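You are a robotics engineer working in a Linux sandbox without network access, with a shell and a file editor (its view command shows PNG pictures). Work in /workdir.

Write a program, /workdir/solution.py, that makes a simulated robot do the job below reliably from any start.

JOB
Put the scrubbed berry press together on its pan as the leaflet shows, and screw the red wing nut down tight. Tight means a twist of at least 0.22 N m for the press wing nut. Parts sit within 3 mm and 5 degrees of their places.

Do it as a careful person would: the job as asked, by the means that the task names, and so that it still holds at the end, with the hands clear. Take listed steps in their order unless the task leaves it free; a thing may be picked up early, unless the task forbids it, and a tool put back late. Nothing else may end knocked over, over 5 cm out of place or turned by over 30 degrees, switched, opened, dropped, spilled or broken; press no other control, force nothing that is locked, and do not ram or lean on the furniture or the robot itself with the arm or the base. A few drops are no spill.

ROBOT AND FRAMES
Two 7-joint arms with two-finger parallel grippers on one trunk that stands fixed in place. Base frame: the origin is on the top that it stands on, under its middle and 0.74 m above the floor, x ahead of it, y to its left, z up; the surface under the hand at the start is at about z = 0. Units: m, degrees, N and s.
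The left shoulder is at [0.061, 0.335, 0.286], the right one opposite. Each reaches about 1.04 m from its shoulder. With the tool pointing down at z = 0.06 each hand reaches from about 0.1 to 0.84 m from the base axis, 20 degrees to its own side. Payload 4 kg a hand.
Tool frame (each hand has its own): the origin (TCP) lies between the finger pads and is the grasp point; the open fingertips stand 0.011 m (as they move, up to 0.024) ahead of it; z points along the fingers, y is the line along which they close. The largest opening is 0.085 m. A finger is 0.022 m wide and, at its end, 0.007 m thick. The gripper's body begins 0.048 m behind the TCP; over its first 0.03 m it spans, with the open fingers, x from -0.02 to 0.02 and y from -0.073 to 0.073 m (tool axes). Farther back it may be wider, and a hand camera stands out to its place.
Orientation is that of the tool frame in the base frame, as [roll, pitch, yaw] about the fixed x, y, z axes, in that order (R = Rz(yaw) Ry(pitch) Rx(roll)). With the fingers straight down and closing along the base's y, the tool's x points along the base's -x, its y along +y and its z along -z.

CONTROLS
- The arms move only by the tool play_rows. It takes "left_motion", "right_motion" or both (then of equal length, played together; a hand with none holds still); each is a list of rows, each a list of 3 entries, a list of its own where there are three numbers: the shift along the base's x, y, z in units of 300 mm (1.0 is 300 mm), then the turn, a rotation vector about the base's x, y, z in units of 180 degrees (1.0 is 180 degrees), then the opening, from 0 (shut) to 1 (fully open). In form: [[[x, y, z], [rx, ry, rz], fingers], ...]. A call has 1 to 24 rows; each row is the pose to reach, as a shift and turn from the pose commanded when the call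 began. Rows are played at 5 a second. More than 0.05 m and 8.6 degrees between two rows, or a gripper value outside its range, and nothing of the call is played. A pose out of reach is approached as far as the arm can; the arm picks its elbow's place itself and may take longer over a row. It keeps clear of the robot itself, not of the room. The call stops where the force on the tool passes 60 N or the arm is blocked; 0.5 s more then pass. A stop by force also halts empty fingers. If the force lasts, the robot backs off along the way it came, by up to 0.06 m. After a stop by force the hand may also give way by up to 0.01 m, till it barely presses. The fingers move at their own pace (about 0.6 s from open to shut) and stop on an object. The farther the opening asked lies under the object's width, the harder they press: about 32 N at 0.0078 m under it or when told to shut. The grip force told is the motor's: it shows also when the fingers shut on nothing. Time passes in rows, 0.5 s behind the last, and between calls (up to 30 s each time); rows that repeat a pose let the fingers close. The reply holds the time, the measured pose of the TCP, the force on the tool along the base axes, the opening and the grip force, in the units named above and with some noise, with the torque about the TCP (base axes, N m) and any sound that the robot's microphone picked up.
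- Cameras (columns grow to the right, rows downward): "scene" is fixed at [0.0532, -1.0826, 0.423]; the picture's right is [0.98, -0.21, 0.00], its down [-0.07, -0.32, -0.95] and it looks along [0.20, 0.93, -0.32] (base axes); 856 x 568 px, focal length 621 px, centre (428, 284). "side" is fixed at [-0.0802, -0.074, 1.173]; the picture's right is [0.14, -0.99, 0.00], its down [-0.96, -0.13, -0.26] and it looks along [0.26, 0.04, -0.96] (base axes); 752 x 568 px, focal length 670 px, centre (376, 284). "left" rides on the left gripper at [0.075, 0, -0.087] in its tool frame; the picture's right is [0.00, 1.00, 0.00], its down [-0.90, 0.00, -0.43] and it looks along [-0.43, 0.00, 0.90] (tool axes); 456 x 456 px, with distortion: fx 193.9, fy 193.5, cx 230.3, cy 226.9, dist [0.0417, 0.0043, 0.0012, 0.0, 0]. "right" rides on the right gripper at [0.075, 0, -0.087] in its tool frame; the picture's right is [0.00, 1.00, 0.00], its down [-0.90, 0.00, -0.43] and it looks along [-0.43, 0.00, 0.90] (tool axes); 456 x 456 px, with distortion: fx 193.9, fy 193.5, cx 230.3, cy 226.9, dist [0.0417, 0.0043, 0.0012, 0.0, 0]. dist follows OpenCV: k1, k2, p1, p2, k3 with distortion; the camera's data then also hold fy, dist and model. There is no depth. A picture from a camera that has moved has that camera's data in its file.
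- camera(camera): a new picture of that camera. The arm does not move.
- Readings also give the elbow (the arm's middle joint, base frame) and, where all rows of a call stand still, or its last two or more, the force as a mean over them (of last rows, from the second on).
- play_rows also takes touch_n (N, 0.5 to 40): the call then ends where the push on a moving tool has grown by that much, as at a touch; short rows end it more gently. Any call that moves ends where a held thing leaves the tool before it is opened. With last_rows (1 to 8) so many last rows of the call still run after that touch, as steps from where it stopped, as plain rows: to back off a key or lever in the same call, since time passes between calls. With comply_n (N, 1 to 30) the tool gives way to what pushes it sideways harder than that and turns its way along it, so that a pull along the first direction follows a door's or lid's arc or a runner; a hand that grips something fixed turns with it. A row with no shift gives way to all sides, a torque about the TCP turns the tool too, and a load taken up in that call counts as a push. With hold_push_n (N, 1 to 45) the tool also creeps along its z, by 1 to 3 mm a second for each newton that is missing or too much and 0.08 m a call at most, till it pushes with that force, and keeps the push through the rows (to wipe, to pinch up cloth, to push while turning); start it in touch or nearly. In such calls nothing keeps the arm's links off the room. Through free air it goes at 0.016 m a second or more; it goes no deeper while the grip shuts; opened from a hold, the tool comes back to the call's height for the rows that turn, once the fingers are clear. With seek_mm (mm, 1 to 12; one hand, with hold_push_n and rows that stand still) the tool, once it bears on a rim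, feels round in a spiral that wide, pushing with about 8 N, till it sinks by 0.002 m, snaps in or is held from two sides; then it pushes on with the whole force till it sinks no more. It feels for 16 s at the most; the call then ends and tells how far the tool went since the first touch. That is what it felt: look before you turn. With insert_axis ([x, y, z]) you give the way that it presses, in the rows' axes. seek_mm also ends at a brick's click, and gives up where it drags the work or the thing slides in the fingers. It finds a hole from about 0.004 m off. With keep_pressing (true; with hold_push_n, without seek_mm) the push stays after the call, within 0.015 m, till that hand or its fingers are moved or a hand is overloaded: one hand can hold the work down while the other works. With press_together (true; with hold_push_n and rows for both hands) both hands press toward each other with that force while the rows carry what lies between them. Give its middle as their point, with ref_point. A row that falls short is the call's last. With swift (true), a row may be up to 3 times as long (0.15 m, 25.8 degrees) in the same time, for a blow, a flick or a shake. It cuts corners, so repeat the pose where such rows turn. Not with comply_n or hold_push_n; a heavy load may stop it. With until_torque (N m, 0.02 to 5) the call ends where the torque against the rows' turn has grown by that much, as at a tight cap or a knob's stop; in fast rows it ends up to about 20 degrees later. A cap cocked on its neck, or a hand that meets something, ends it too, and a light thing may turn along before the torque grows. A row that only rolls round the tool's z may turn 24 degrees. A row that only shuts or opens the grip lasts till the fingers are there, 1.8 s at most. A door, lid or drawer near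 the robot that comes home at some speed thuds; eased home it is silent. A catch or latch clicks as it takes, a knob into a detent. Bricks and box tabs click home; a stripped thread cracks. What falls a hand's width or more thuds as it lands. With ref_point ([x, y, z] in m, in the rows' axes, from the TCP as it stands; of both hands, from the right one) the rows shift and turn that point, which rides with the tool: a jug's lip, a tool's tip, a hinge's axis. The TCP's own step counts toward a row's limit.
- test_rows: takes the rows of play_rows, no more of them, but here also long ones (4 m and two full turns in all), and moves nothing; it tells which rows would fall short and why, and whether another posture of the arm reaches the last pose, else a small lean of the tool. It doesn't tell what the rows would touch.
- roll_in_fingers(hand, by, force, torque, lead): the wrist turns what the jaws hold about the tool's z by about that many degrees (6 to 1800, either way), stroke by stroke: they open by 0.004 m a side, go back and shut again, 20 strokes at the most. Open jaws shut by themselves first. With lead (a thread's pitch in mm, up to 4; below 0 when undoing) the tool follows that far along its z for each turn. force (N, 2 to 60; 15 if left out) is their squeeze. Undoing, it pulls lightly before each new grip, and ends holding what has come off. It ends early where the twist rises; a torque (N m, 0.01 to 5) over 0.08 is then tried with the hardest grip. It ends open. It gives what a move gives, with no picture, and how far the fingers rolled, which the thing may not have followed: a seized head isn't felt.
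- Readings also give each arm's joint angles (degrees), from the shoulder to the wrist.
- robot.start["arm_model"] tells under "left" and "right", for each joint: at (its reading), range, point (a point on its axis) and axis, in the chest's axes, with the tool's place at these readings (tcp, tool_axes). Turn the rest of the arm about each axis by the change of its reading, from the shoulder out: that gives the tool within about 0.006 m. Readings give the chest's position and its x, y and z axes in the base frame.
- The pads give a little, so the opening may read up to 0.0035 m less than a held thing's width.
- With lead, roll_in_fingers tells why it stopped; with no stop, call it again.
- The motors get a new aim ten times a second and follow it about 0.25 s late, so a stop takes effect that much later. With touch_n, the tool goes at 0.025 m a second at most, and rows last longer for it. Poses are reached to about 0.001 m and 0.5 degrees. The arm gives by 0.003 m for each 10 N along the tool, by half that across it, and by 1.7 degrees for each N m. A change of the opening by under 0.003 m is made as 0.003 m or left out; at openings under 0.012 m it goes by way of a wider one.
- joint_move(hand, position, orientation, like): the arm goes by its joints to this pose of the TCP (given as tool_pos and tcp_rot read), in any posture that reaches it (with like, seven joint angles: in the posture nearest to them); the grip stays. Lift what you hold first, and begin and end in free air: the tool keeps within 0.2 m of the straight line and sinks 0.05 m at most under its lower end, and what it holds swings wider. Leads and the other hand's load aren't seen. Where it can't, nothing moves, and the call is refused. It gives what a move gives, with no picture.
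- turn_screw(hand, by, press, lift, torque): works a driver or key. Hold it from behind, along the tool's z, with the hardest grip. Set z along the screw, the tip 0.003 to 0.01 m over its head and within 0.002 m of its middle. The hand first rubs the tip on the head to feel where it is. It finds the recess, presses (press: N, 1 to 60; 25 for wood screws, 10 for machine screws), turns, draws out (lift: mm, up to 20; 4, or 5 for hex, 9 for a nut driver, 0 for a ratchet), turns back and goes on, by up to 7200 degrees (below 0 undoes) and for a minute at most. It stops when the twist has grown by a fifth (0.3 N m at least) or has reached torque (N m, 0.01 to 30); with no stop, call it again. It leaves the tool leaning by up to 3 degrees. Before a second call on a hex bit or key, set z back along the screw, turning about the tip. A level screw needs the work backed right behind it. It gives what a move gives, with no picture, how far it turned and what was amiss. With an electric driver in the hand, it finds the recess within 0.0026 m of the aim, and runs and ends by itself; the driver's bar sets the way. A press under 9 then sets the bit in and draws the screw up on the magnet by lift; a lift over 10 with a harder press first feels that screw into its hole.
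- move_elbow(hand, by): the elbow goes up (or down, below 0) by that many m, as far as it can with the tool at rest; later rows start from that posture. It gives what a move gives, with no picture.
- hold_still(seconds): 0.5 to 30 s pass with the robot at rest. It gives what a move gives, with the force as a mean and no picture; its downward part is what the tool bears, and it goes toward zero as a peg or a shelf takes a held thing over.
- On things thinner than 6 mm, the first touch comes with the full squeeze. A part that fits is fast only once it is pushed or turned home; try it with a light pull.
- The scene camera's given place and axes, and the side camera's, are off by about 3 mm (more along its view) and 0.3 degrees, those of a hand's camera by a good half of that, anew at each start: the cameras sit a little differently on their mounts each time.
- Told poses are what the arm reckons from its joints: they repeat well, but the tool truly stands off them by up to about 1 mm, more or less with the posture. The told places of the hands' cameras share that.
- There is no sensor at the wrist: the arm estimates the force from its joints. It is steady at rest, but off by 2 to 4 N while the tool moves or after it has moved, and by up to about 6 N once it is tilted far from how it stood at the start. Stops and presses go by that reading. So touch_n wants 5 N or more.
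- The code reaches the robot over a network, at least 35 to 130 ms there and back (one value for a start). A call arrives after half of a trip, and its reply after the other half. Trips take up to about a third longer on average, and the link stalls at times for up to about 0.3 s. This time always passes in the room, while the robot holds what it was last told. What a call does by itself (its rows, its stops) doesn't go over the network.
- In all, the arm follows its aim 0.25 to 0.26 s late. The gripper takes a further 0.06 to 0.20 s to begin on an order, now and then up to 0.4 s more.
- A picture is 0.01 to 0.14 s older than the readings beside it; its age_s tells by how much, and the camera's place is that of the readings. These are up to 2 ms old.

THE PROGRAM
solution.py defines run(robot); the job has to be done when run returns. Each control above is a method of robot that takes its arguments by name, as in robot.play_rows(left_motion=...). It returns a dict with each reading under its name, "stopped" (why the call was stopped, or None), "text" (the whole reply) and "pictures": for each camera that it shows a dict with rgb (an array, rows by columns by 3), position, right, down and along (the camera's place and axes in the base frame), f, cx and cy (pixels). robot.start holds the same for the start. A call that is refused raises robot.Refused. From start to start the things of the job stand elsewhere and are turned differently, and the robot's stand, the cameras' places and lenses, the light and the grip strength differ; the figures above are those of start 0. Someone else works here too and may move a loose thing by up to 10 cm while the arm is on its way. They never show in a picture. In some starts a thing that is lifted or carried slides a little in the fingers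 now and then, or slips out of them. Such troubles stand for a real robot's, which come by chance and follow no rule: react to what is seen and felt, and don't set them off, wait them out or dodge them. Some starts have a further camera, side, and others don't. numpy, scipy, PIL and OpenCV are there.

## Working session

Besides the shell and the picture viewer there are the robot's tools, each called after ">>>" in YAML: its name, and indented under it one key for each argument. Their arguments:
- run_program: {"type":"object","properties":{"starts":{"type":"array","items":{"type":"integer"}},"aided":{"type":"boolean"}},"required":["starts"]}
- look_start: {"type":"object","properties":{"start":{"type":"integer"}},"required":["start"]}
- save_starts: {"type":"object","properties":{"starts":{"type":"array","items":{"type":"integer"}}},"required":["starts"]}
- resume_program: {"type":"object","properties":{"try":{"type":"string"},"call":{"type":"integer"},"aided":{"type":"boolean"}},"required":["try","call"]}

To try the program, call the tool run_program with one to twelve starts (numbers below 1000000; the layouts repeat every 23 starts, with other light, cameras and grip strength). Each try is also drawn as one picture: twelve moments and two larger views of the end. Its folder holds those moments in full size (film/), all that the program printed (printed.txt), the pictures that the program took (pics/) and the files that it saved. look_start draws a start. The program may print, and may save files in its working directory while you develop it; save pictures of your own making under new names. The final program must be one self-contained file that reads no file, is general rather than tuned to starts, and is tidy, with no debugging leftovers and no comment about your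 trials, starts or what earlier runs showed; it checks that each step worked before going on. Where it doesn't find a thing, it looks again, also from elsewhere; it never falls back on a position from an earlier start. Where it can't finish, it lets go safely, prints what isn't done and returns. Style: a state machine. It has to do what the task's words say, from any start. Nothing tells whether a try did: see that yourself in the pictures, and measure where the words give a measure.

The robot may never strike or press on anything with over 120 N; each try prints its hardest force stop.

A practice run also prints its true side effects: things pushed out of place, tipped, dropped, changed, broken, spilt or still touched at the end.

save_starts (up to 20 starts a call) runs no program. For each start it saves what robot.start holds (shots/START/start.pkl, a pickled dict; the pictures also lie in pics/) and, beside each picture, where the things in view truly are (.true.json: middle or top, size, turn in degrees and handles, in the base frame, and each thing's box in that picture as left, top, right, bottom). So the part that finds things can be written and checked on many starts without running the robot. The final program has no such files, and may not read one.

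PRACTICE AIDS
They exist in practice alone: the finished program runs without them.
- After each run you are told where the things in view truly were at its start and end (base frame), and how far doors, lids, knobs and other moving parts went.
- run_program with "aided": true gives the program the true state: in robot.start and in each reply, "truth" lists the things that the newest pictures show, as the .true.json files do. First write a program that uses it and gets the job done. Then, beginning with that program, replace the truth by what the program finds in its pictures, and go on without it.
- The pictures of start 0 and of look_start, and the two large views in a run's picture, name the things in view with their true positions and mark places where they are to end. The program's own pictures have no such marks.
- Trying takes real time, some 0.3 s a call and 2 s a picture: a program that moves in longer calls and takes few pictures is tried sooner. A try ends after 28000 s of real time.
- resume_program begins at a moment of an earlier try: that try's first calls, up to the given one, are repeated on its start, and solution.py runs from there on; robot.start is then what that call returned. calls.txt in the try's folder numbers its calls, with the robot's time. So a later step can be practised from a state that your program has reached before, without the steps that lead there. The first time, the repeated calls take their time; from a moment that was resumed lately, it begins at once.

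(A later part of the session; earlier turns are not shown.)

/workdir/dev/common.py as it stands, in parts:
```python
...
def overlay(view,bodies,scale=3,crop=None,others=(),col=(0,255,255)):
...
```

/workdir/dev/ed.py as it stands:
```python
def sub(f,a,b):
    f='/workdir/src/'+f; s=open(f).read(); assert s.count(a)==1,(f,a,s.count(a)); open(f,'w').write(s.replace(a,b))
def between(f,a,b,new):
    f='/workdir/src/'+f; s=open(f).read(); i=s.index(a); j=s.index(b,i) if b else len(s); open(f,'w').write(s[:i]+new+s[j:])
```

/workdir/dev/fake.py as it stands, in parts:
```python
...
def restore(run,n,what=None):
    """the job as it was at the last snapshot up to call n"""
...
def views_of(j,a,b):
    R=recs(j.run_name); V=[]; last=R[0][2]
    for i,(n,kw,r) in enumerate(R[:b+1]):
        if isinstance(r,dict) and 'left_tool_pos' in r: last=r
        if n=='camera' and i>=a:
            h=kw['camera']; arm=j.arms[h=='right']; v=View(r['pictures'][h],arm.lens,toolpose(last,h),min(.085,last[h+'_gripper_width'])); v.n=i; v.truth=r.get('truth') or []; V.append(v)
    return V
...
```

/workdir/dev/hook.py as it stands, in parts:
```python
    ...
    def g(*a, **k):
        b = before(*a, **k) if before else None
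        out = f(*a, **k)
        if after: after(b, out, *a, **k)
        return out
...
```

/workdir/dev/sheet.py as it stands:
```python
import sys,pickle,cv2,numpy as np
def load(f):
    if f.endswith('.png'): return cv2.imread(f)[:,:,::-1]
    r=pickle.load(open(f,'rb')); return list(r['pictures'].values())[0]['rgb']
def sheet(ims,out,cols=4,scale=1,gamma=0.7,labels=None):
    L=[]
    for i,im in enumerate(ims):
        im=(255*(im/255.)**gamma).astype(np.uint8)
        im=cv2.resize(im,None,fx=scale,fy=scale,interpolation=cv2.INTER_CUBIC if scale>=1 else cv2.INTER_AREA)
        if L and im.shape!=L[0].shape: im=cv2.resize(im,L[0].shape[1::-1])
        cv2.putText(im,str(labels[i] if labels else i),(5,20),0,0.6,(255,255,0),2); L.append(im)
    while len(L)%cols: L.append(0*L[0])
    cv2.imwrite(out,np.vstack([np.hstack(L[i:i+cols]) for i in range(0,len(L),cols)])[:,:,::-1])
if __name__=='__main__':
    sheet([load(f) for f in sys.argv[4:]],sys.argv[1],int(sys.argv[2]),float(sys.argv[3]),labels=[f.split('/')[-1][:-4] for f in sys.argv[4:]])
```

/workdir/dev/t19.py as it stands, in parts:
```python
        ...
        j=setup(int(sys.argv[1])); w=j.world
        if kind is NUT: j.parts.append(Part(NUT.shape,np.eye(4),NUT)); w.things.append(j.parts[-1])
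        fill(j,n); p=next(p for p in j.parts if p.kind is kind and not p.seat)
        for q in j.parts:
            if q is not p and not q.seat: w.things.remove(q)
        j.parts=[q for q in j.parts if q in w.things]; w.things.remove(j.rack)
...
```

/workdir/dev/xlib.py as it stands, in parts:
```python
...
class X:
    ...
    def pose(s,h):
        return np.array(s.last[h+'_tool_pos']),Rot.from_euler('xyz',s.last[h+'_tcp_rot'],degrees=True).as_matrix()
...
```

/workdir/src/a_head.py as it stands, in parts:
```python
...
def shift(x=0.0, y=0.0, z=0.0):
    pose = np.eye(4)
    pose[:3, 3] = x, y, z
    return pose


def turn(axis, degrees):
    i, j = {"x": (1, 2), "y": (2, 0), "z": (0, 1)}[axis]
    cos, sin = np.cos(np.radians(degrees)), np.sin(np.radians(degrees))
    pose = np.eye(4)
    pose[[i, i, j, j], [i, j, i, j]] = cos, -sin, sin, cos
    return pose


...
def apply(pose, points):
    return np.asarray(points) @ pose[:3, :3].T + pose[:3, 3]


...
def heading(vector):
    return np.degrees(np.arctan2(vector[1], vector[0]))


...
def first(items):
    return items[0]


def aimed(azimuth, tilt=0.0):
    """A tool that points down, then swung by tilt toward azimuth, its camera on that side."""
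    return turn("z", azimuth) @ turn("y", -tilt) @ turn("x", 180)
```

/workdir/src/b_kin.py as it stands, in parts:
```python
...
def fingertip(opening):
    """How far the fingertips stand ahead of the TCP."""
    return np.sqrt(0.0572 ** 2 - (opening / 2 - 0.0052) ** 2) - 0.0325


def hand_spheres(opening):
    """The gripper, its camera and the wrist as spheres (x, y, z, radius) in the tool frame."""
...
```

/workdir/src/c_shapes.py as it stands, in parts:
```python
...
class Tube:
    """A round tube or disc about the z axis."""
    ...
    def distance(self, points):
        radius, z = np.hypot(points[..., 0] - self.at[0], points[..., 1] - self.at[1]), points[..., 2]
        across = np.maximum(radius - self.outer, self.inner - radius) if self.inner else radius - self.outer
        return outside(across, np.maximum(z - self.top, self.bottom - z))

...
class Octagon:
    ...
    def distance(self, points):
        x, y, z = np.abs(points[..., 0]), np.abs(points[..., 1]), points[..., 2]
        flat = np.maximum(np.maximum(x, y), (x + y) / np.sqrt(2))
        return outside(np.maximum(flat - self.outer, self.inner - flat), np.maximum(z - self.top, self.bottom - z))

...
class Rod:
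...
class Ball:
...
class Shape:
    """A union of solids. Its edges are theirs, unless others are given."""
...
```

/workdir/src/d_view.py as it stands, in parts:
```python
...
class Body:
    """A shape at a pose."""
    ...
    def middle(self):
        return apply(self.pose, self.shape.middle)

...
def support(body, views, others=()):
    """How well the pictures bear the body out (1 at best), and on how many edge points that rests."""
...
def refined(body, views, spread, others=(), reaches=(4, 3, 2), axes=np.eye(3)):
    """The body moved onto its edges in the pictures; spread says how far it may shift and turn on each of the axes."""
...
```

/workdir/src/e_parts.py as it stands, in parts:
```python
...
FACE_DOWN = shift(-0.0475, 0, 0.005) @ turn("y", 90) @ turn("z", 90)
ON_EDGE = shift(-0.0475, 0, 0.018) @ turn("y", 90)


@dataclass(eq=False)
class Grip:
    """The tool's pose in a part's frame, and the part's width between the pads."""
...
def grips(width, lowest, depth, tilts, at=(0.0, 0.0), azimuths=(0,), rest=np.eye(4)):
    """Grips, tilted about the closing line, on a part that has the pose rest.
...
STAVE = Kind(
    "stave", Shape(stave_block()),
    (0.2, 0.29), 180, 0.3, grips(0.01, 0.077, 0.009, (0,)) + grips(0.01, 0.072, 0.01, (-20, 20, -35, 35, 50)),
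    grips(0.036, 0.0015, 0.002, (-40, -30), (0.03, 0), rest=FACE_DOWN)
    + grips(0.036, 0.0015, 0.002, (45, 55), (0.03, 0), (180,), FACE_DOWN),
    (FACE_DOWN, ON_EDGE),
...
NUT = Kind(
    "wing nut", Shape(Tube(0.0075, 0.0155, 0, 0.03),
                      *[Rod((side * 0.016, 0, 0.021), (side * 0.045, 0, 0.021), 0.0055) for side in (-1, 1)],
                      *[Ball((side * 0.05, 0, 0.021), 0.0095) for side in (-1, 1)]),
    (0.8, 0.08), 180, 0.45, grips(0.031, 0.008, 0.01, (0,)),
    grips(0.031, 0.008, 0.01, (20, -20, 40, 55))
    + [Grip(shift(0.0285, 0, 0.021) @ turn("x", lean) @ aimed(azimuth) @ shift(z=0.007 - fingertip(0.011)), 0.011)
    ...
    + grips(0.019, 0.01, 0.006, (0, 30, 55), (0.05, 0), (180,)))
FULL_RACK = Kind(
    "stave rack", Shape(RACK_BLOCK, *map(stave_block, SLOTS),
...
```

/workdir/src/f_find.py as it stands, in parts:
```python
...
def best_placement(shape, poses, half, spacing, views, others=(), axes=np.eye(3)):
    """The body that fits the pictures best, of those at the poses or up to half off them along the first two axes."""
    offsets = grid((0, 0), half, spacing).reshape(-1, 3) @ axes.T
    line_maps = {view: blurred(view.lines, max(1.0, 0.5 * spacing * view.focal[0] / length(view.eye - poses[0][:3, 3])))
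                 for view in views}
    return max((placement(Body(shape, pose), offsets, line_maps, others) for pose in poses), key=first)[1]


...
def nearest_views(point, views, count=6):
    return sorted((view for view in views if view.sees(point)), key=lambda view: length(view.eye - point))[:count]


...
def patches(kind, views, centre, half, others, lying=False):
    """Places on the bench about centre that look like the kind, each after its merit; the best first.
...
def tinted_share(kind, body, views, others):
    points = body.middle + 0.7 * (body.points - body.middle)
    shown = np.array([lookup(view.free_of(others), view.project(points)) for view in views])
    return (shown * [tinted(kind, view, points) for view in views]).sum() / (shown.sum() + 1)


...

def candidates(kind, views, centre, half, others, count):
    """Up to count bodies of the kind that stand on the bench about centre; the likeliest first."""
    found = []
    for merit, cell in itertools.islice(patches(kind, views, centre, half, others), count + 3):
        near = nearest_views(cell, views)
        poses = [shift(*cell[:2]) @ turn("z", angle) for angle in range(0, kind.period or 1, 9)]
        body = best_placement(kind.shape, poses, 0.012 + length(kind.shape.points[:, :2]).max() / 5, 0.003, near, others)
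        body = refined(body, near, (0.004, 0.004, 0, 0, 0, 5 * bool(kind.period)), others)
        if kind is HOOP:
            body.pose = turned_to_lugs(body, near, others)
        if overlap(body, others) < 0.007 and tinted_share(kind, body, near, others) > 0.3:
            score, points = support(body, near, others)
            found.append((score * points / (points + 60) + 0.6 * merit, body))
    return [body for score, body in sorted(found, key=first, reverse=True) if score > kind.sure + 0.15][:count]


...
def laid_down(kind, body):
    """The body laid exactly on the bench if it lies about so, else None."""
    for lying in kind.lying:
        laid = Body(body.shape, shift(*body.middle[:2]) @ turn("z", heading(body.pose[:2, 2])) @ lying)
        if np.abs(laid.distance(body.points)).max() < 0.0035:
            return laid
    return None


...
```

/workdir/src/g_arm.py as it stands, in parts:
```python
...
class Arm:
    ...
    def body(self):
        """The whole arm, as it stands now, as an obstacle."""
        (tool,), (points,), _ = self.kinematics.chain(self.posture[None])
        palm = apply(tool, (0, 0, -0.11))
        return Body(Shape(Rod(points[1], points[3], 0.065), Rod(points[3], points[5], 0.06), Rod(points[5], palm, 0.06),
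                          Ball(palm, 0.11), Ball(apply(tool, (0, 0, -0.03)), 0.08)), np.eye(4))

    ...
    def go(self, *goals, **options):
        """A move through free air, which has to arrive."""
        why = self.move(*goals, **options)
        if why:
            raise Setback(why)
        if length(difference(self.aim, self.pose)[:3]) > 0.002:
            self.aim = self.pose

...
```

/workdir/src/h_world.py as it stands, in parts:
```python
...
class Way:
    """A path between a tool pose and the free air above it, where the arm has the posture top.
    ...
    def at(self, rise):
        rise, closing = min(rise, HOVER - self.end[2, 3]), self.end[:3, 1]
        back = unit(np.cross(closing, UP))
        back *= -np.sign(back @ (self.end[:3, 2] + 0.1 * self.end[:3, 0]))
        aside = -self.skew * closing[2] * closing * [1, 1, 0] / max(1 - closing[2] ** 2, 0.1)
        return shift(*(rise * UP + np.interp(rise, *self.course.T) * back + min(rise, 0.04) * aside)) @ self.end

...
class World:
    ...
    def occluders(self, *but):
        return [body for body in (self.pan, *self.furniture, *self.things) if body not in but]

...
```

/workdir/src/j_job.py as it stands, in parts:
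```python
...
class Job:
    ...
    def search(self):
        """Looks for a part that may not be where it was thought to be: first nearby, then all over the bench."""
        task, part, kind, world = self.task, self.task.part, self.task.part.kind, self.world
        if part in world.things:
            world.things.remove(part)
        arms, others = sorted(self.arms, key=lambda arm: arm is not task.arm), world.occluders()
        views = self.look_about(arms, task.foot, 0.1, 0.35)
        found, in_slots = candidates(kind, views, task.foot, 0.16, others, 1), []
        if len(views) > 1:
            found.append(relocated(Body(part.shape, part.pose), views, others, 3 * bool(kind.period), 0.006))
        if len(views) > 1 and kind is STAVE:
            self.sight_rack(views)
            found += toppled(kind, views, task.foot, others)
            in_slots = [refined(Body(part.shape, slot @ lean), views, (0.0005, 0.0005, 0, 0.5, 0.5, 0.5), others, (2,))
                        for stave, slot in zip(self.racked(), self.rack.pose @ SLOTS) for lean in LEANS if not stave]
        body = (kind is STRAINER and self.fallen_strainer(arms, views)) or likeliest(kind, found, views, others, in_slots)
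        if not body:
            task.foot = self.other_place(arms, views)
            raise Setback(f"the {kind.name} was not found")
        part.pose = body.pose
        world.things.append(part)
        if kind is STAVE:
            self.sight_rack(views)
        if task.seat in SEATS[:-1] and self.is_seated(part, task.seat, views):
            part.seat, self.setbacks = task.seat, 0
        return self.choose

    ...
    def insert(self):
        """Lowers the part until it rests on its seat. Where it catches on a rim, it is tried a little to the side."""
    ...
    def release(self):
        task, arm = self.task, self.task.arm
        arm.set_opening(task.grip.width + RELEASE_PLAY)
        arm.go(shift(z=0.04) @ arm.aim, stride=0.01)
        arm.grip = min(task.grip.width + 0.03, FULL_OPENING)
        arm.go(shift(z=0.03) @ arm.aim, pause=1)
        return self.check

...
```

View /workdir/v/o.png

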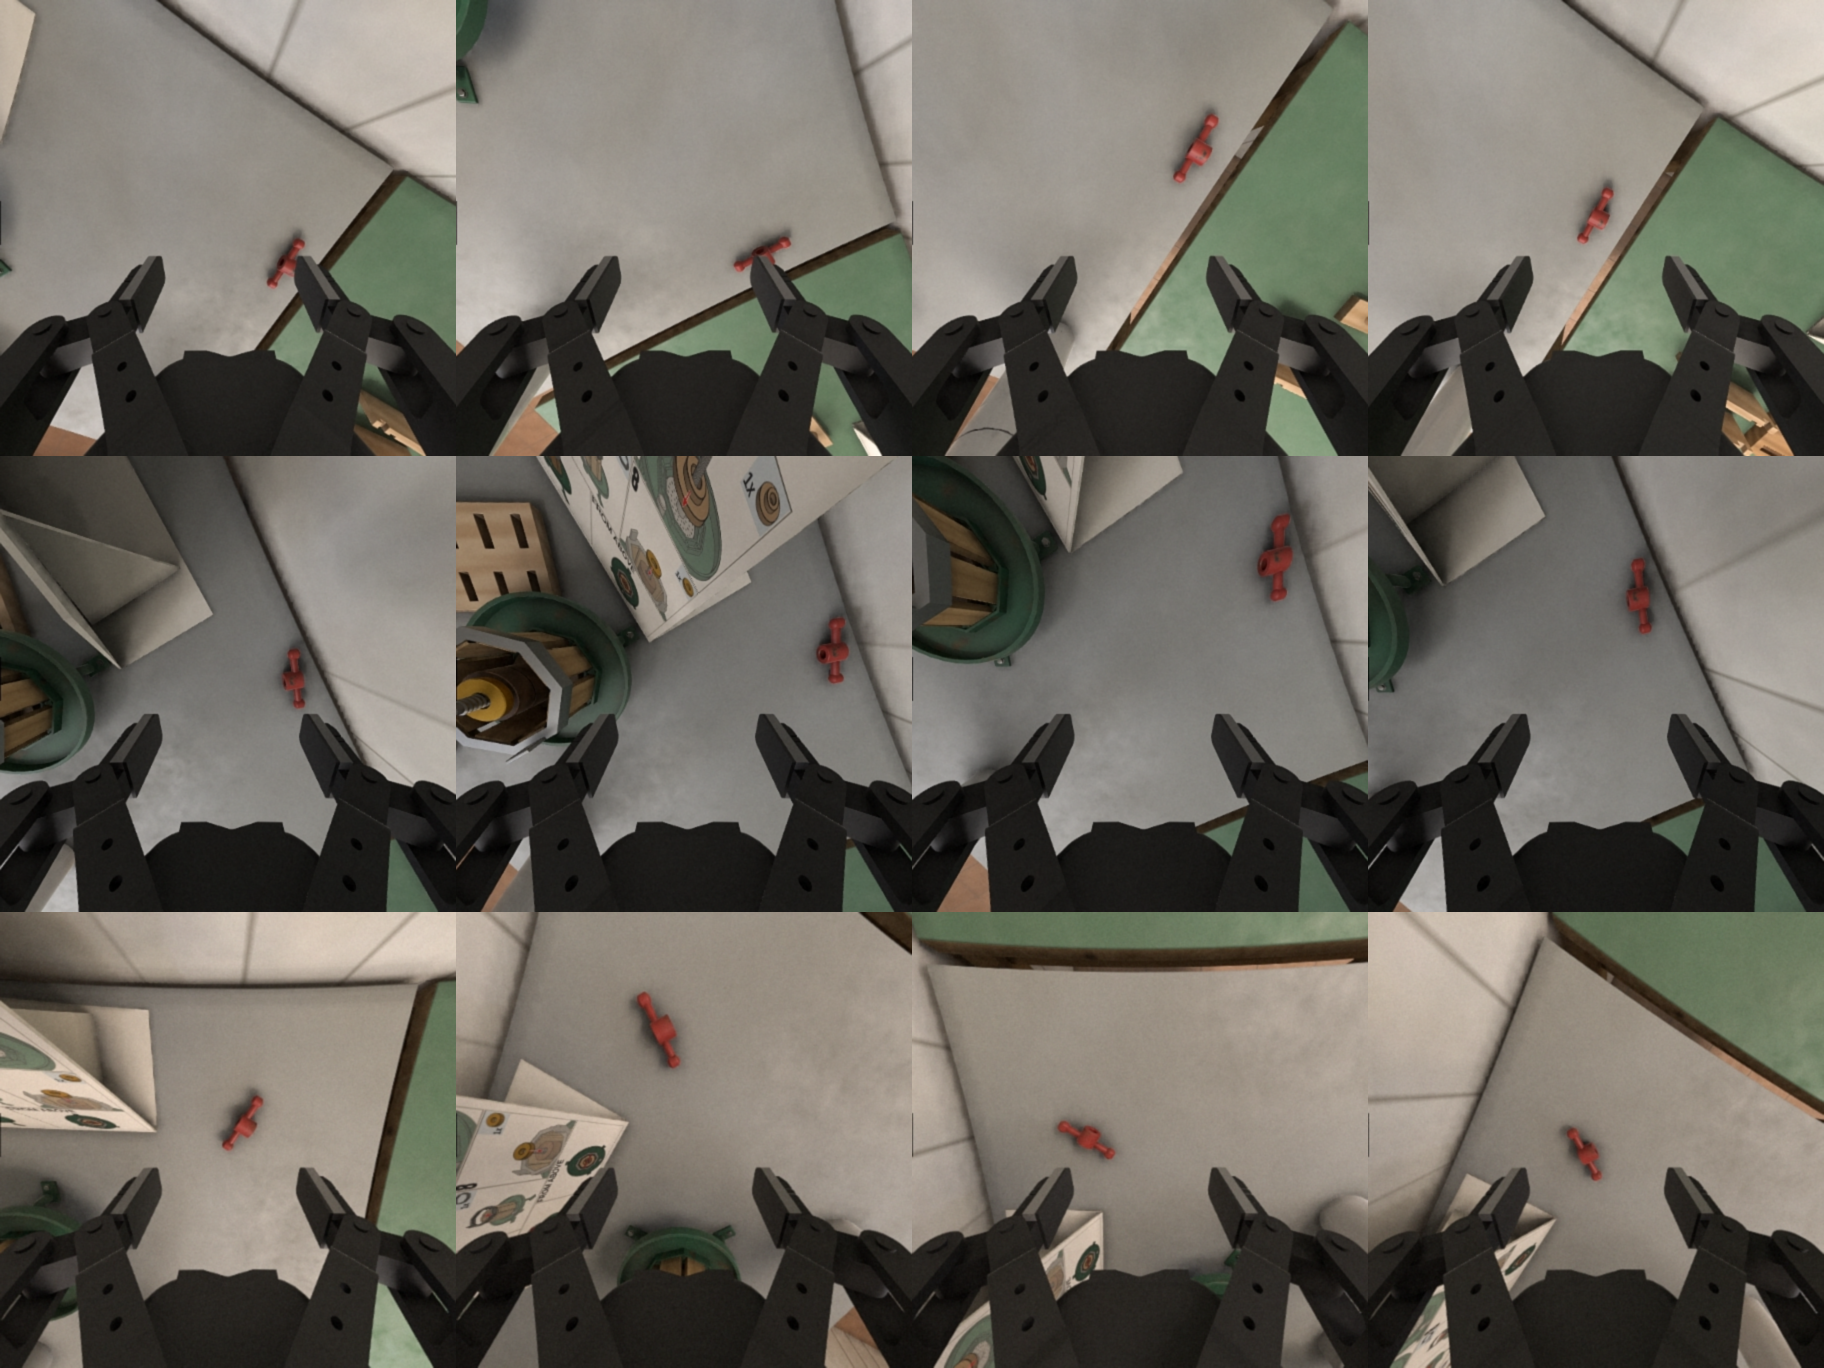

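```bash
cd /workdir/dev; cat > t49.py <<'E'
from common import *
for what,z,play in (('pick',.0155,.02),('pick',.0155,.01),('pick',.0155,.008),('pick hi',.019,.01),('stand',.021,.008),('stand+5',.026,.008),('stand+9',.03,.008)):
    for depth in (.004,.006):
        row=[]
        for lean in range(15,80,5):
            T=shift(z=z)@turn('x',lean)@aimed(0)@shift(z=depth-fingertip(.011))
            S=hand_spheres(.011+play); c=apply(T,S[:,:3]); g=c[:,2]-1.3*S[:,3]+.002
            row.append(f'{lean}:{g.min()*1e3:.0f}')
        print(what,play,depth,' '.join(row))
print([round(fingertip(w),4) for w in (0,.011,.02,.031,.085)])
E
python3 t49.py
```

```text
pick 0.02 0.004 15:8 20:7 25:5 30:4 35:2 40:1 45:-0 50:-2 55:-4 60:-6 65:-11 70:-18 75:-27
pick 0.02 0.006 15:6 20:5 25:3 30:2 35:1 40:-1 45:-2 50:-4 55:-5 60:-7 65:-12 70:-19 75:-28
pick 0.01 0.004 15:9 20:8 25:7 30:6 35:4 40:3 45:3 50:1 55:-1 60:-2 65:-9 70:-18 75:-27
pick 0.01 0.006 15:7 20:6 25:5 30:4 35:3 40:2 45:1 50:-0 55:-2 60:-3 65:-10 70:-19 75:-28
pick 0.008 0.004 15:9 20:8 25:7 30:6 35:5 40:4 45:3 50:2 55:0 60:-1 65:-9 70:-18 75:-27
pick 0.008 0.006 15:7 20:6 25:5 30:4 35:3 40:3 45:2 50:0 55:-1 60:-2 65:-10 70:-19 75:-28
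pick hi 0.01 0.004 15:12 20:11 25:10 30:9 35:8 40:7 45:6 50:4 55:3 60:1 65:-6 70:-15 75:-24
pick hi 0.01 0.006 15:10 20:9 25:8 30:7 35:6 40:5 45:5 50:3 55:2 60:0 65:-6 70:-15 75:-24
stand 0.008 0.004 15:15 20:14 25:12 30:11 35:10 40:10 45:9 50:7 55:6 60:4 65:-4 70:-13 75:-22
stand 0.008 0.006 15:13 20:12 25:11 30:10 35:9 40:8 45:7 50:6 55:4 60:3 65:-5 70:-14 75:-22
stand+5 0.008 0.004 15:20 20:19 25:17 30:16 35:15 40:15 45:14 50:12 55:11 60:9 65:1 70:-8 75:-17
stand+5 0.008 0.006 15:18 20:17 25:16 30:15 35:14 40:13 45:12 50:11 55:9 60:8 65:0 70:-9 75:-17
stand+9 0.008 0.004 15:24 20:23 25:21 30:20 35:19 40:19 45:18 50:16 55:15 60:13 65:5 70:-4 75:-13
stand+9 0.008 0.006 15:22 20:21 25:20 30:19 35:18 40:17 45:16 50:15 55:13 60:12 65:4 70:-5 75:-13
[np.float64(0.0245), np.float64(0.0247), np.float64(0.0245), np.float64(0.0238), np.float64(0.0109)]
```

```bash
cd /workdir/dev; cat > /tmp/e1.py <<'E'
import sys; sys.path.insert(0,'/workdir/dev')
from ed import *
sub('e_parts.py','''ON_EDGE = shift(-0.0475, 0, 0.018) @ turn("y", 90)
''','''ON_EDGE = shift(-0.0475, 0, 0.018) @ turn("y", 90)
ON_ITS_HUB = [shift(-0.015, 0, 0.0155) @ turn("y", 90) @ turn("z", roll) for roll in (90, 83, 97)]
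''')
sub('e_parts.py','''@dataclass(eq=False)
class Kind:''','''def wing_grips(leans):
    """Grips on a wing of the nut, turned about that wing."""
    return [Grip(shift(0.0285, 0, 0.021) @ turn("x", lean) @ aimed(azimuth) @ shift(z=0.005 - fingertip(0.011)), 0.011)
            for lean in leans for azimuth in (0, 180)]


@dataclass(eq=False)
class Kind:''')
between('e_parts.py','''    grips(0.031, 0.008, 0.01, (20, -20, 40, 55))''','FULL_RACK =','''    grips(0.031, 0.008, 0.01, (20, -20, 40, 55)) + wing_grips((0, 30, -30, 57, -57))
    + grips(0.019, 0.01, 0.006, (0, 30, 55), (0.05, 0), (180,)),
    ON_ITS_HUB, wing_grips((90, -90, 120, -120)))
''')
sub('f_find.py','''def candidates(kind, views, centre, half, others, count):
    """Up to count bodies of the kind that stand on the bench about centre; the likeliest first."""
    found = []
''','''def candidates(kind, views, centre, half, others, count, rests=()):
    """Up to count bodies of the kind on the bench about centre, the likeliest first. They stand, or lie at the rests."""
    found = []
    attitudes = ([turn("z", angle) @ rest for angle in range(0, 360, 9) for rest in rests]
                 or [turn("z", angle) for angle in range(0, kind.period or 1, 9)])
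''')
sub('f_find.py','''        poses = [shift(*cell[:2]) @ turn("z", angle) for angle in range(0, kind.period or 1, 9)]
''','''        poses = shift(*cell[:2]) @ attitudes
''')
sub('f_find.py','if np.abs(laid.distance(body.points)).max() < 0.0035:','if laid.distance(body.points).max() < 0.0035:')
sub('j_job.py','''        if len(views) > 1 and kind is STAVE:
''','''        if kind is NUT:
            found += candidates(kind, views, task.foot, 0.16, others, 1, kind.lying)
        if len(views) > 1 and kind is STAVE:
''')
sub('j_job.py','''        arm.go(shift(z=0.04) @ arm.aim, stride=0.01)
''','''        arm.go(Way(arm.aim, skew=True).at(0.04), stride=0.01)
''')
E
python3 /tmp/e1.py; cat > t48.py <<'E'
from fake import *
from PIL import Image
ims=[]
for run,a,b in (('023_start19',597,603),('023_start35',559,565),('023_start0',584,590)):
    j=restore(run,a,'search'); V=views_of(j,a,b); others=j.world.occluders(j.task.part); t0=time.time()
    for half in (0.16,0.25):
      L=candidates(NUT,V,j.task.foot,half,others,1,NUT.lying); S=candidates(NUT,V,j.task.foot,half,others,1)
      print(run,half,len(L),len(S),round(time.time()-t0,1))
    b=L[0]; print(b.middle,heading(b.pose[:2,2]),np.degrees(np.arcsin(b.pose[2,0])),support(b,V,others))
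    for ang in (0,180):
      for rest in NUT.lying:
        c=refined(Body(b.shape,shift(*b.middle[:2])@turn('z',heading(b.pose[:2,2])+ang)@rest),V,(.004,.004,0,0,0,5),others); print('   ',ang,np.round(support(c,V,others),2),end='')
    r=refined(b,V,(.003,)*3+(5,)*3,others); print('\n free',r.middle,np.degrees(np.arcsin(r.pose[2,:3])),support(r,V,others))
    s=best_placement(NUT.shape,[shift(*b.middle[:2])@turn('z',a) for a in range(0,180,9)],.02,.003,V,others); s=refined(s,V,(.004,.004,0,0,0,5),others); print(' standing',support(s,V,others))
    ims+=[overlay(v,[b],4,100) for v in V]
o=np.vstack([np.hstack(ims[i:i+4]) for i in range(0,12,4)]); Image.fromarray(o).save('/workdir/v/o.png')
E
python3 t48.py
```

```text
023_start19 0.16 0 0 6.1
023_start19 0.25 0 0 12.4Traceback (most recent call last):
  File "/workdir/dev/t48.py", line 9, in <module>
    b=L[0]; print(b.middle,heading(b.pose[:2,2]),np.degrees(np.arcsin(b.pose[2,0])),support(b,V,others))
      ~^^^
IndexError: list index out of range
```

View /workdir/v/o.png

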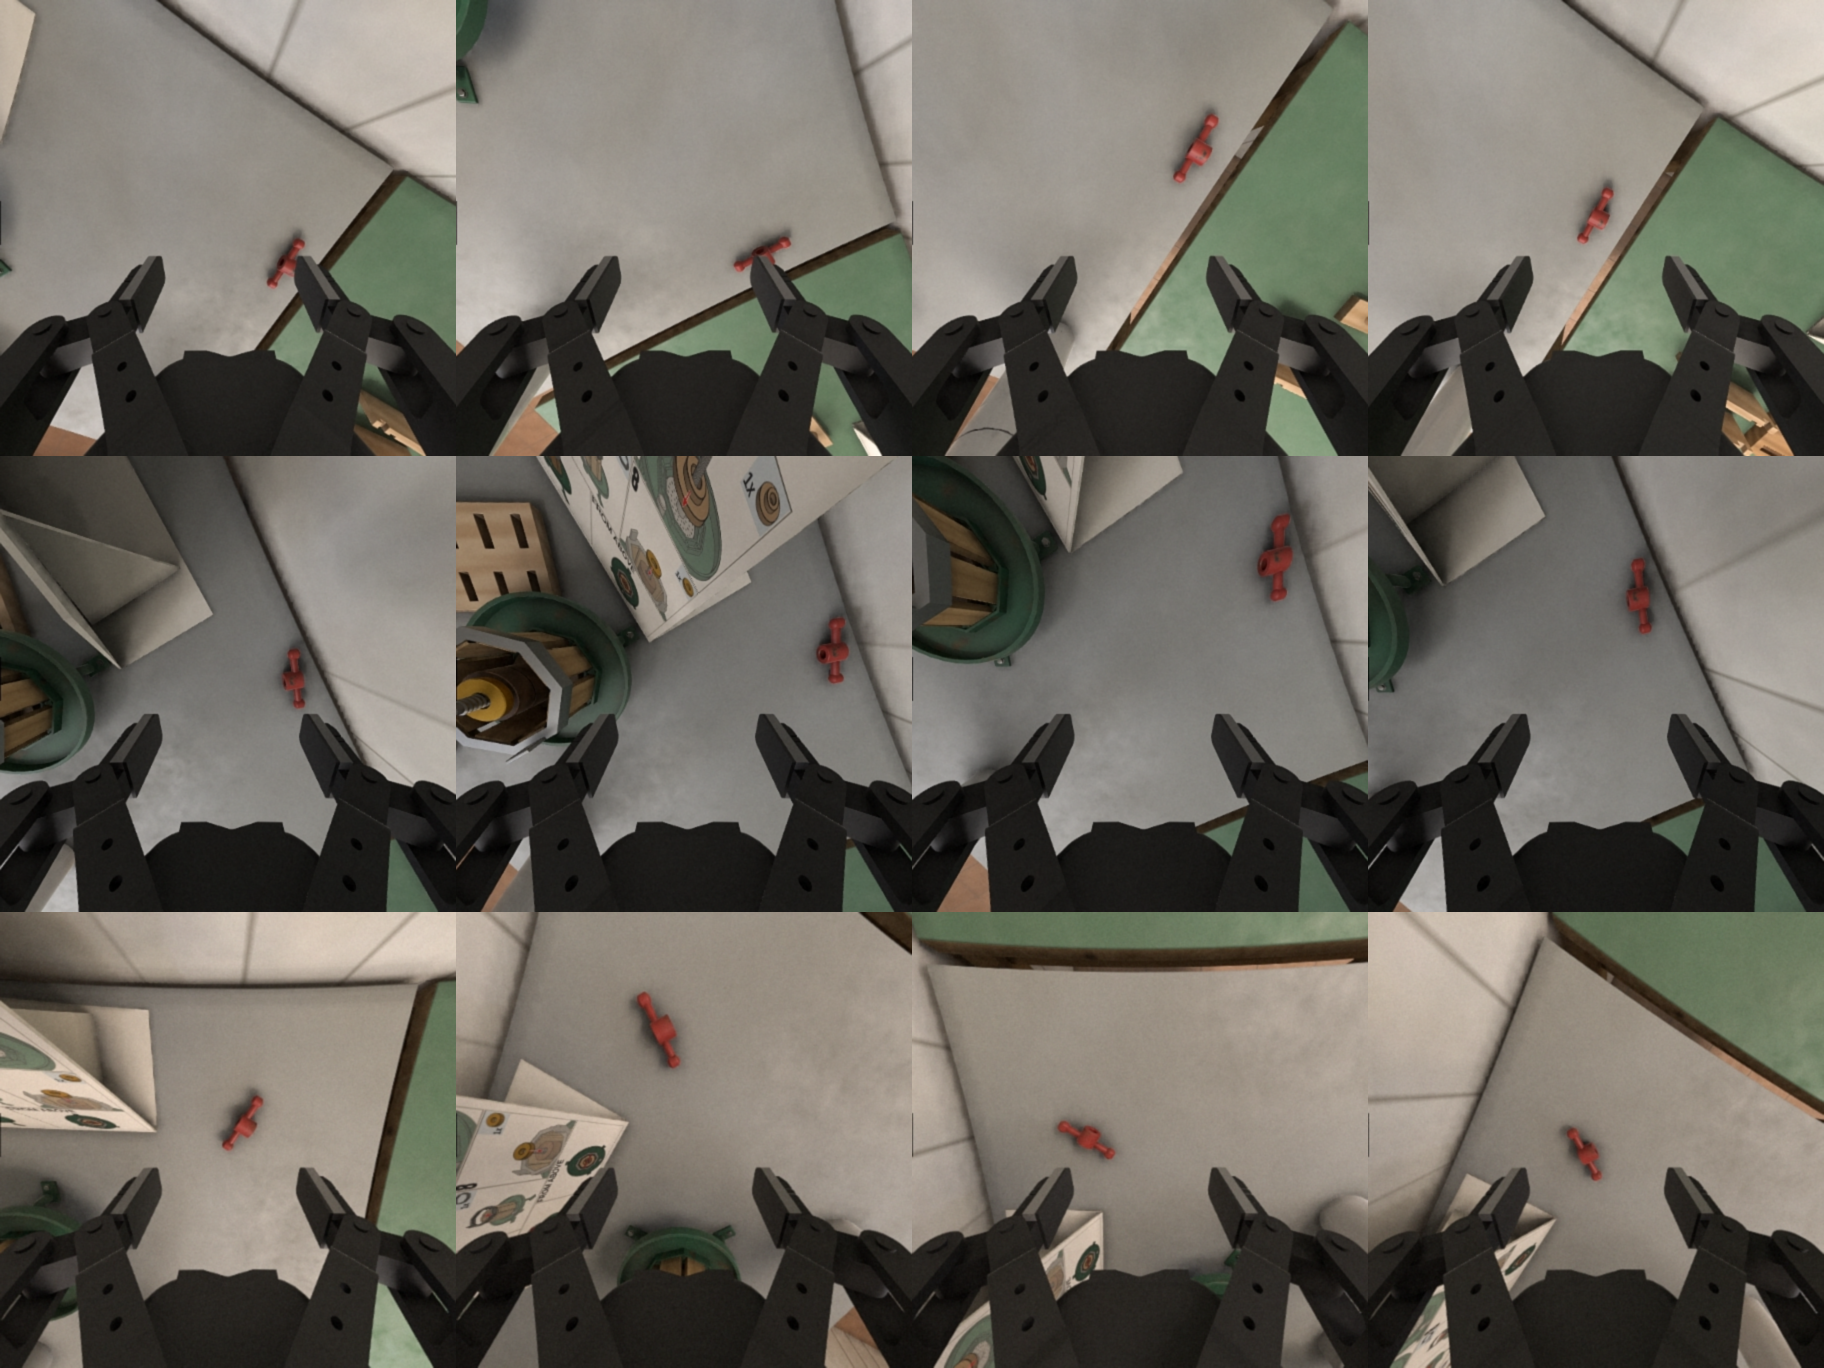

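```bash
cd /workdir/dev; cat > t48.py <<'E'
from fake import *
from PIL import Image
ims=[]
for run,a,b in (('023_start19',597,603),('023_start35',559,565),('023_start0',584,590)):
    j=restore(run,a,'search'); V=views_of(j,a,b); others=j.world.occluders(j.task.part); t0=time.time()
    P=list(patches(NUT,V,j.task.foot,0.25,others)); print(run,j.task.foot,[(round(m,2),c) for m,c in P])
    m,cell=P[0]; near=nearest_views(cell,V); print(len(near))
    A=np.array([turn("z", angle) @ rest for angle in range(0, 360, 9) for rest in NUT.lying])
    b=best_placement(NUT.shape,shift(*cell[:2])@A,.024,.003,near,others); b=refined(b,near,(.004,.004,0,0,0,5),others)
    print(b.middle,heading(b.pose[:2,2]),np.degrees(np.arcsin(b.pose[2,0])),support(b,V,others),tinted_share(NUT,b,near,others))
    for ang in (0,180):
      for rest in NUT.lying:
        c=refined(Body(b.shape,shift(*b.middle[:2])@turn('z',heading(b.pose[:2,2])+ang)@rest),V,(.004,.004,0,0,0,5),others); print('   ',ang,np.round(support(c,V,others),2),end='')
    r=refined(b,V,(.003,)*3+(5,)*3,others); print('\n free',r.middle,np.degrees(np.arcsin(r.pose[2,:3])),support(r,V,others))
    s=best_placement(NUT.shape,[shift(*b.middle[:2])@turn('z',a) for a in range(0,180,9)],.02,.003,V,others); s=refined(s,V,(.004,.004,0,0,0,5),others); print(' standing',support(s,V,others))
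    ims+=[overlay(v,[b],4,100) for v in V]
o=np.vstack([np.hstack(ims[i:i+4]) for i in range(0,12,4)]); Image.fromarray(o).save('/workdir/v/o.png')
E
python3 t48.py
```

```text
023_start19 [ 0.5402 -0.2657  0.159 ] [(np.float64(0.11), array([ 0.5242, -0.3817,  0.0152]))]
3
[ 0.5296 -0.3863  0.0155] 90.66886958966072 6.999999999999992 (np.float64(0.5893393197311598), 508) 0.6234455
    0 [  0.59 508.  ]    0 [  0.6 507. ]    0 [  0.59 507.  ]    180 [  0.28 494.  ]    180 [  0.3 492. ]    180 [  0.3 496. ]
 free [ 0.5299 -0.3865  0.0152] [-0.26   89.2774 -0.6742] (np.float64(0.5916300001634209), 507)
 standing (np.float64(0.38692194717022604), 574)
023_start35 [ 0.5803 -0.1468  0.1584] [(np.float64(0.16), array([ 0.7083, -0.2188,  0.0152]))]
4
[ 0.7141 -0.2198  0.0155] -18.73860873615767 -3.508354649267438e-15 (np.float64(0.6181275646551615), 648) 0.8567144
    0 [  0.62 648.  ]    0 [  0.61 648.  ]    0 [  0.62 648.  ]    180 [  0.43 648.  ]    180 [  0.42 647.  ]    180 [  0.43 651.  ]
 free [ 0.7141 -0.2198  0.0159] [ 1.7427 87.2988  2.0632] (np.float64(0.618577289091759), 643)
 standing (np.float64(0.398464611777017), 670)
023_start0 [ 0.541  -0.5265  0.209 ] [(np.float64(0.14), array([ 0.557 , -0.4905,  0.0152]))]
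4
[ 0.5547 -0.4957  0.0155] 56.87321647488288 -7.000000000000001 (np.float64(0.5805745448778823), 573) 0.8203932
    0 [  0.59 573.  ]    0 [  0.58 573.  ]    0 [  0.59 577.  ]    180 [  0.32 579.  ]    180 [  0.34 567.  ]    180 [  0.31 573.  ]
 free [ 0.5549 -0.4957  0.0144] [-8.3272 81.6613  0.4358] (np.float64(0.5928024641289649), 570)
 standing (np.float64(0.4096815425127043), 669)
```

View /workdir/v/o.png

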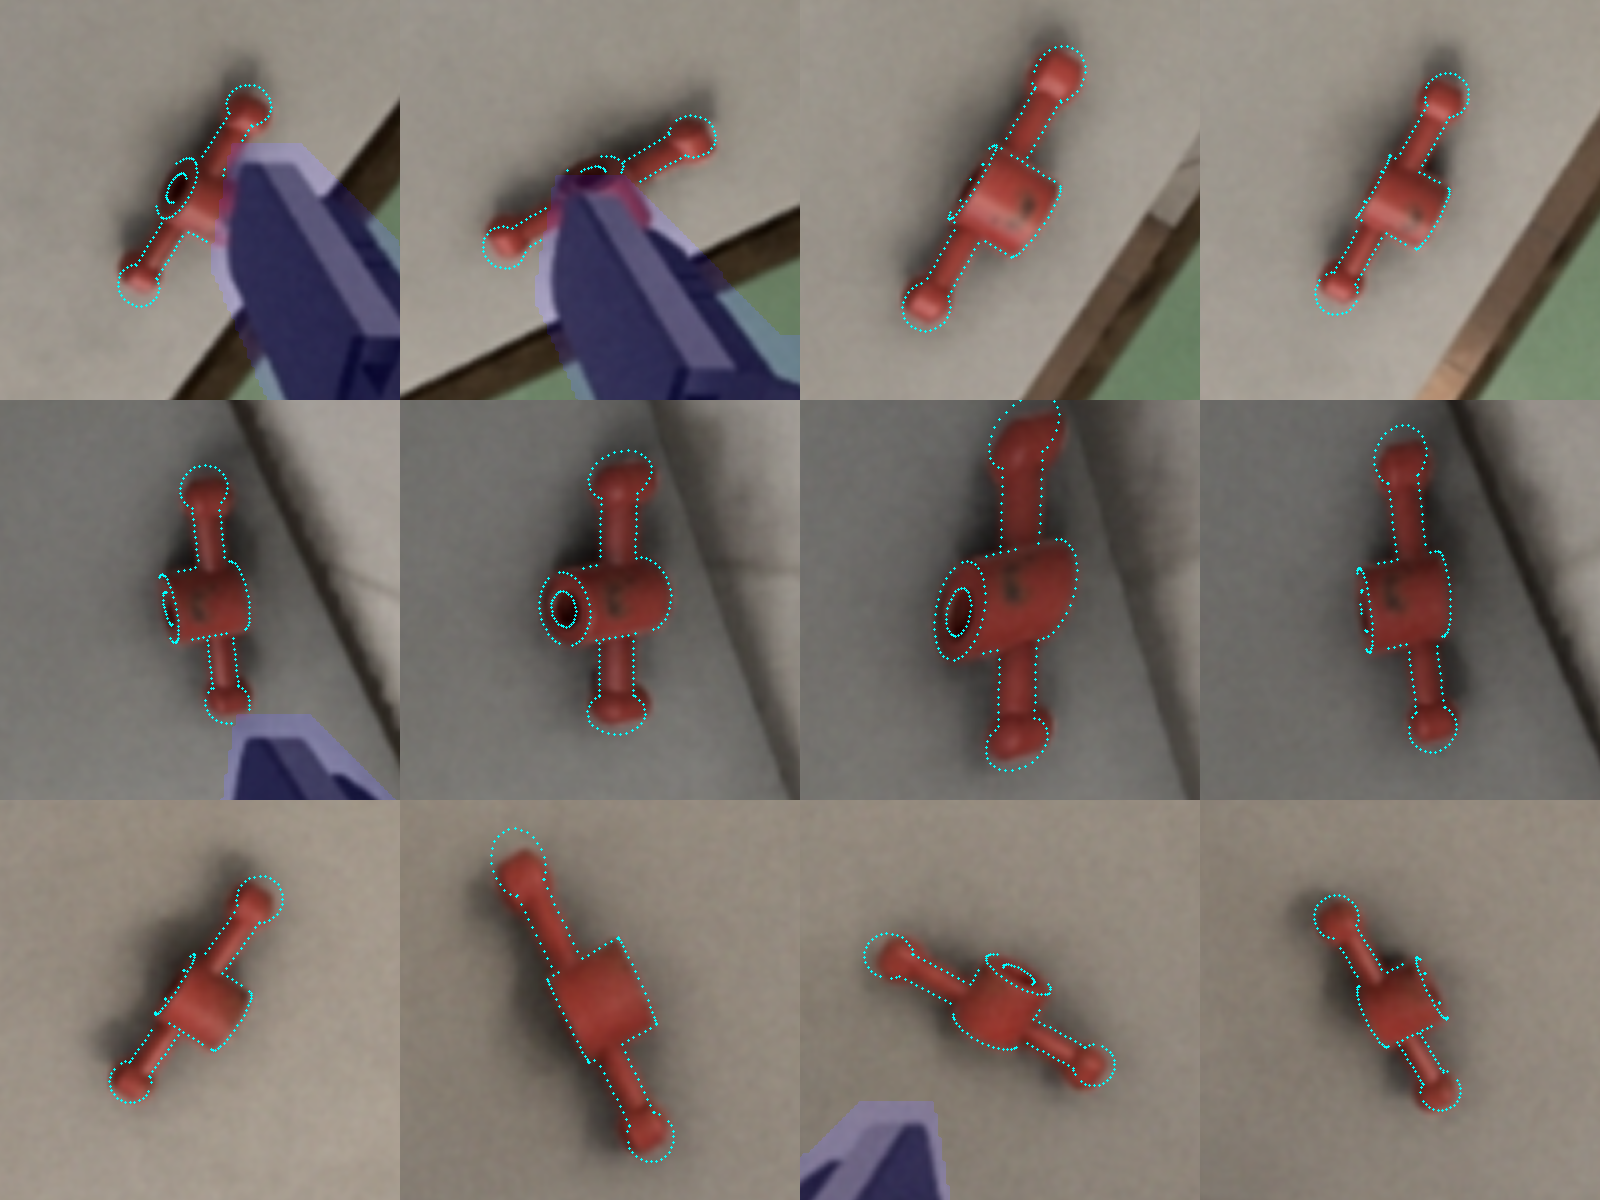

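```bash
cd /workdir/dev; cat > t50.py <<'E'
from fake import *
from PIL import Image
C=[]
for run,a,b,xy,hd in (('023_start19',597,603,(0.5296,-0.3863),90.7),('023_start35',559,565,(0.7141,-0.2198),-18.7),('023_start0',584,590,(0.5547,-0.4957),56.9)):
    j=restore(run,a,'search'); C.append([views_of(j,a,b),shift(*xy)@turn('z',hd)@NUT.lying[0]])
def nut(hub=.0155,h=.03,rz=.021,rr=.0055,bx=.05,br=.0095,hole=.0075):
    return Shape(Tube(hole,hub,0,h),*[Rod((s*(hub+.0005),0,rz),(s*(bx-.005),0,rz),rr) for s in(-1,1)],*[Ball((s*bx,0,rz),br) for s in(-1,1)])
P=dict(hub=.0155,h=.03,rz=.021,rr=.0055,bx=.047,br=.009,hole=.0075)
for it in range(3):
    for c in C: c[1]=refined(Body(nut(**P),c[1]),c[0],(.002,.002,.001,4,4,4)).pose
    for k in P:
        ds=np.arange(-3,4)*.0005
        sc=[np.mean([support(Body(nut(**{**P,k:P[k]+d}),c[1]),c[0])[0] for c in C]) for d in ds]
        P[k]=round(P[k]+ds[np.argmax(sc)],4)
    print(P,max(sc),[np.degrees(np.arcsin(c[1][2,[0,2]])).round(1).tolist() for c in C],[round(apply(c[1],(0,0,.015))[2],4) for c in C])
ims=[overlay(v,[Body(nut(**P),c[1])],4,100) for c in C for v in c[0]]
o=np.vstack([np.hstack(ims[i:i+4]) for i in range(0,12,4)]); Image.fromarray(o).save('/workdir/v/o.png')
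E
python3 t50.py
```

```text
{'hub': np.float64(0.014), 'h': np.float64(0.03), 'rz': np.float64(0.021), 'rr': np.float64(0.007), 'bx': np.float64(0.0455), 'br': np.float64(0.0095), 'hole': np.float64(0.009)} 0.7578578770492715 [[0.7, -0.2], [-0.2, 1.8], [0.4, 2.2]] [np.float64(0.015), np.float64(0.0158), np.float64(0.0149)]
{'hub': np.float64(0.014), 'h': np.float64(0.03), 'rz': np.float64(0.021), 'rr': np.float64(0.007), 'bx': np.float64(0.045), 'br': np.float64(0.0095), 'hole': np.float64(0.0105)} 0.7807196227595631 [[0.0, 4.8], [-0.1, 2.5], [-0.2, 5.2]] [np.float64(0.0152), np.float64(0.017), np.float64(0.0159)]
{'hub': np.float64(0.014), 'h': np.float64(0.03), 'rz': np.float64(0.021), 'rr': np.float64(0.007), 'bx': np.float64(0.045), 'br': np.float64(0.0095), 'hole': np.float64(0.0105)} 0.7791851607786838 [[0.1, 5.3], [-0.4, 2.6], [-0.3, 5.3]] [np.float64(0.0157), np.float64(0.017), np.float64(0.0163)]
```

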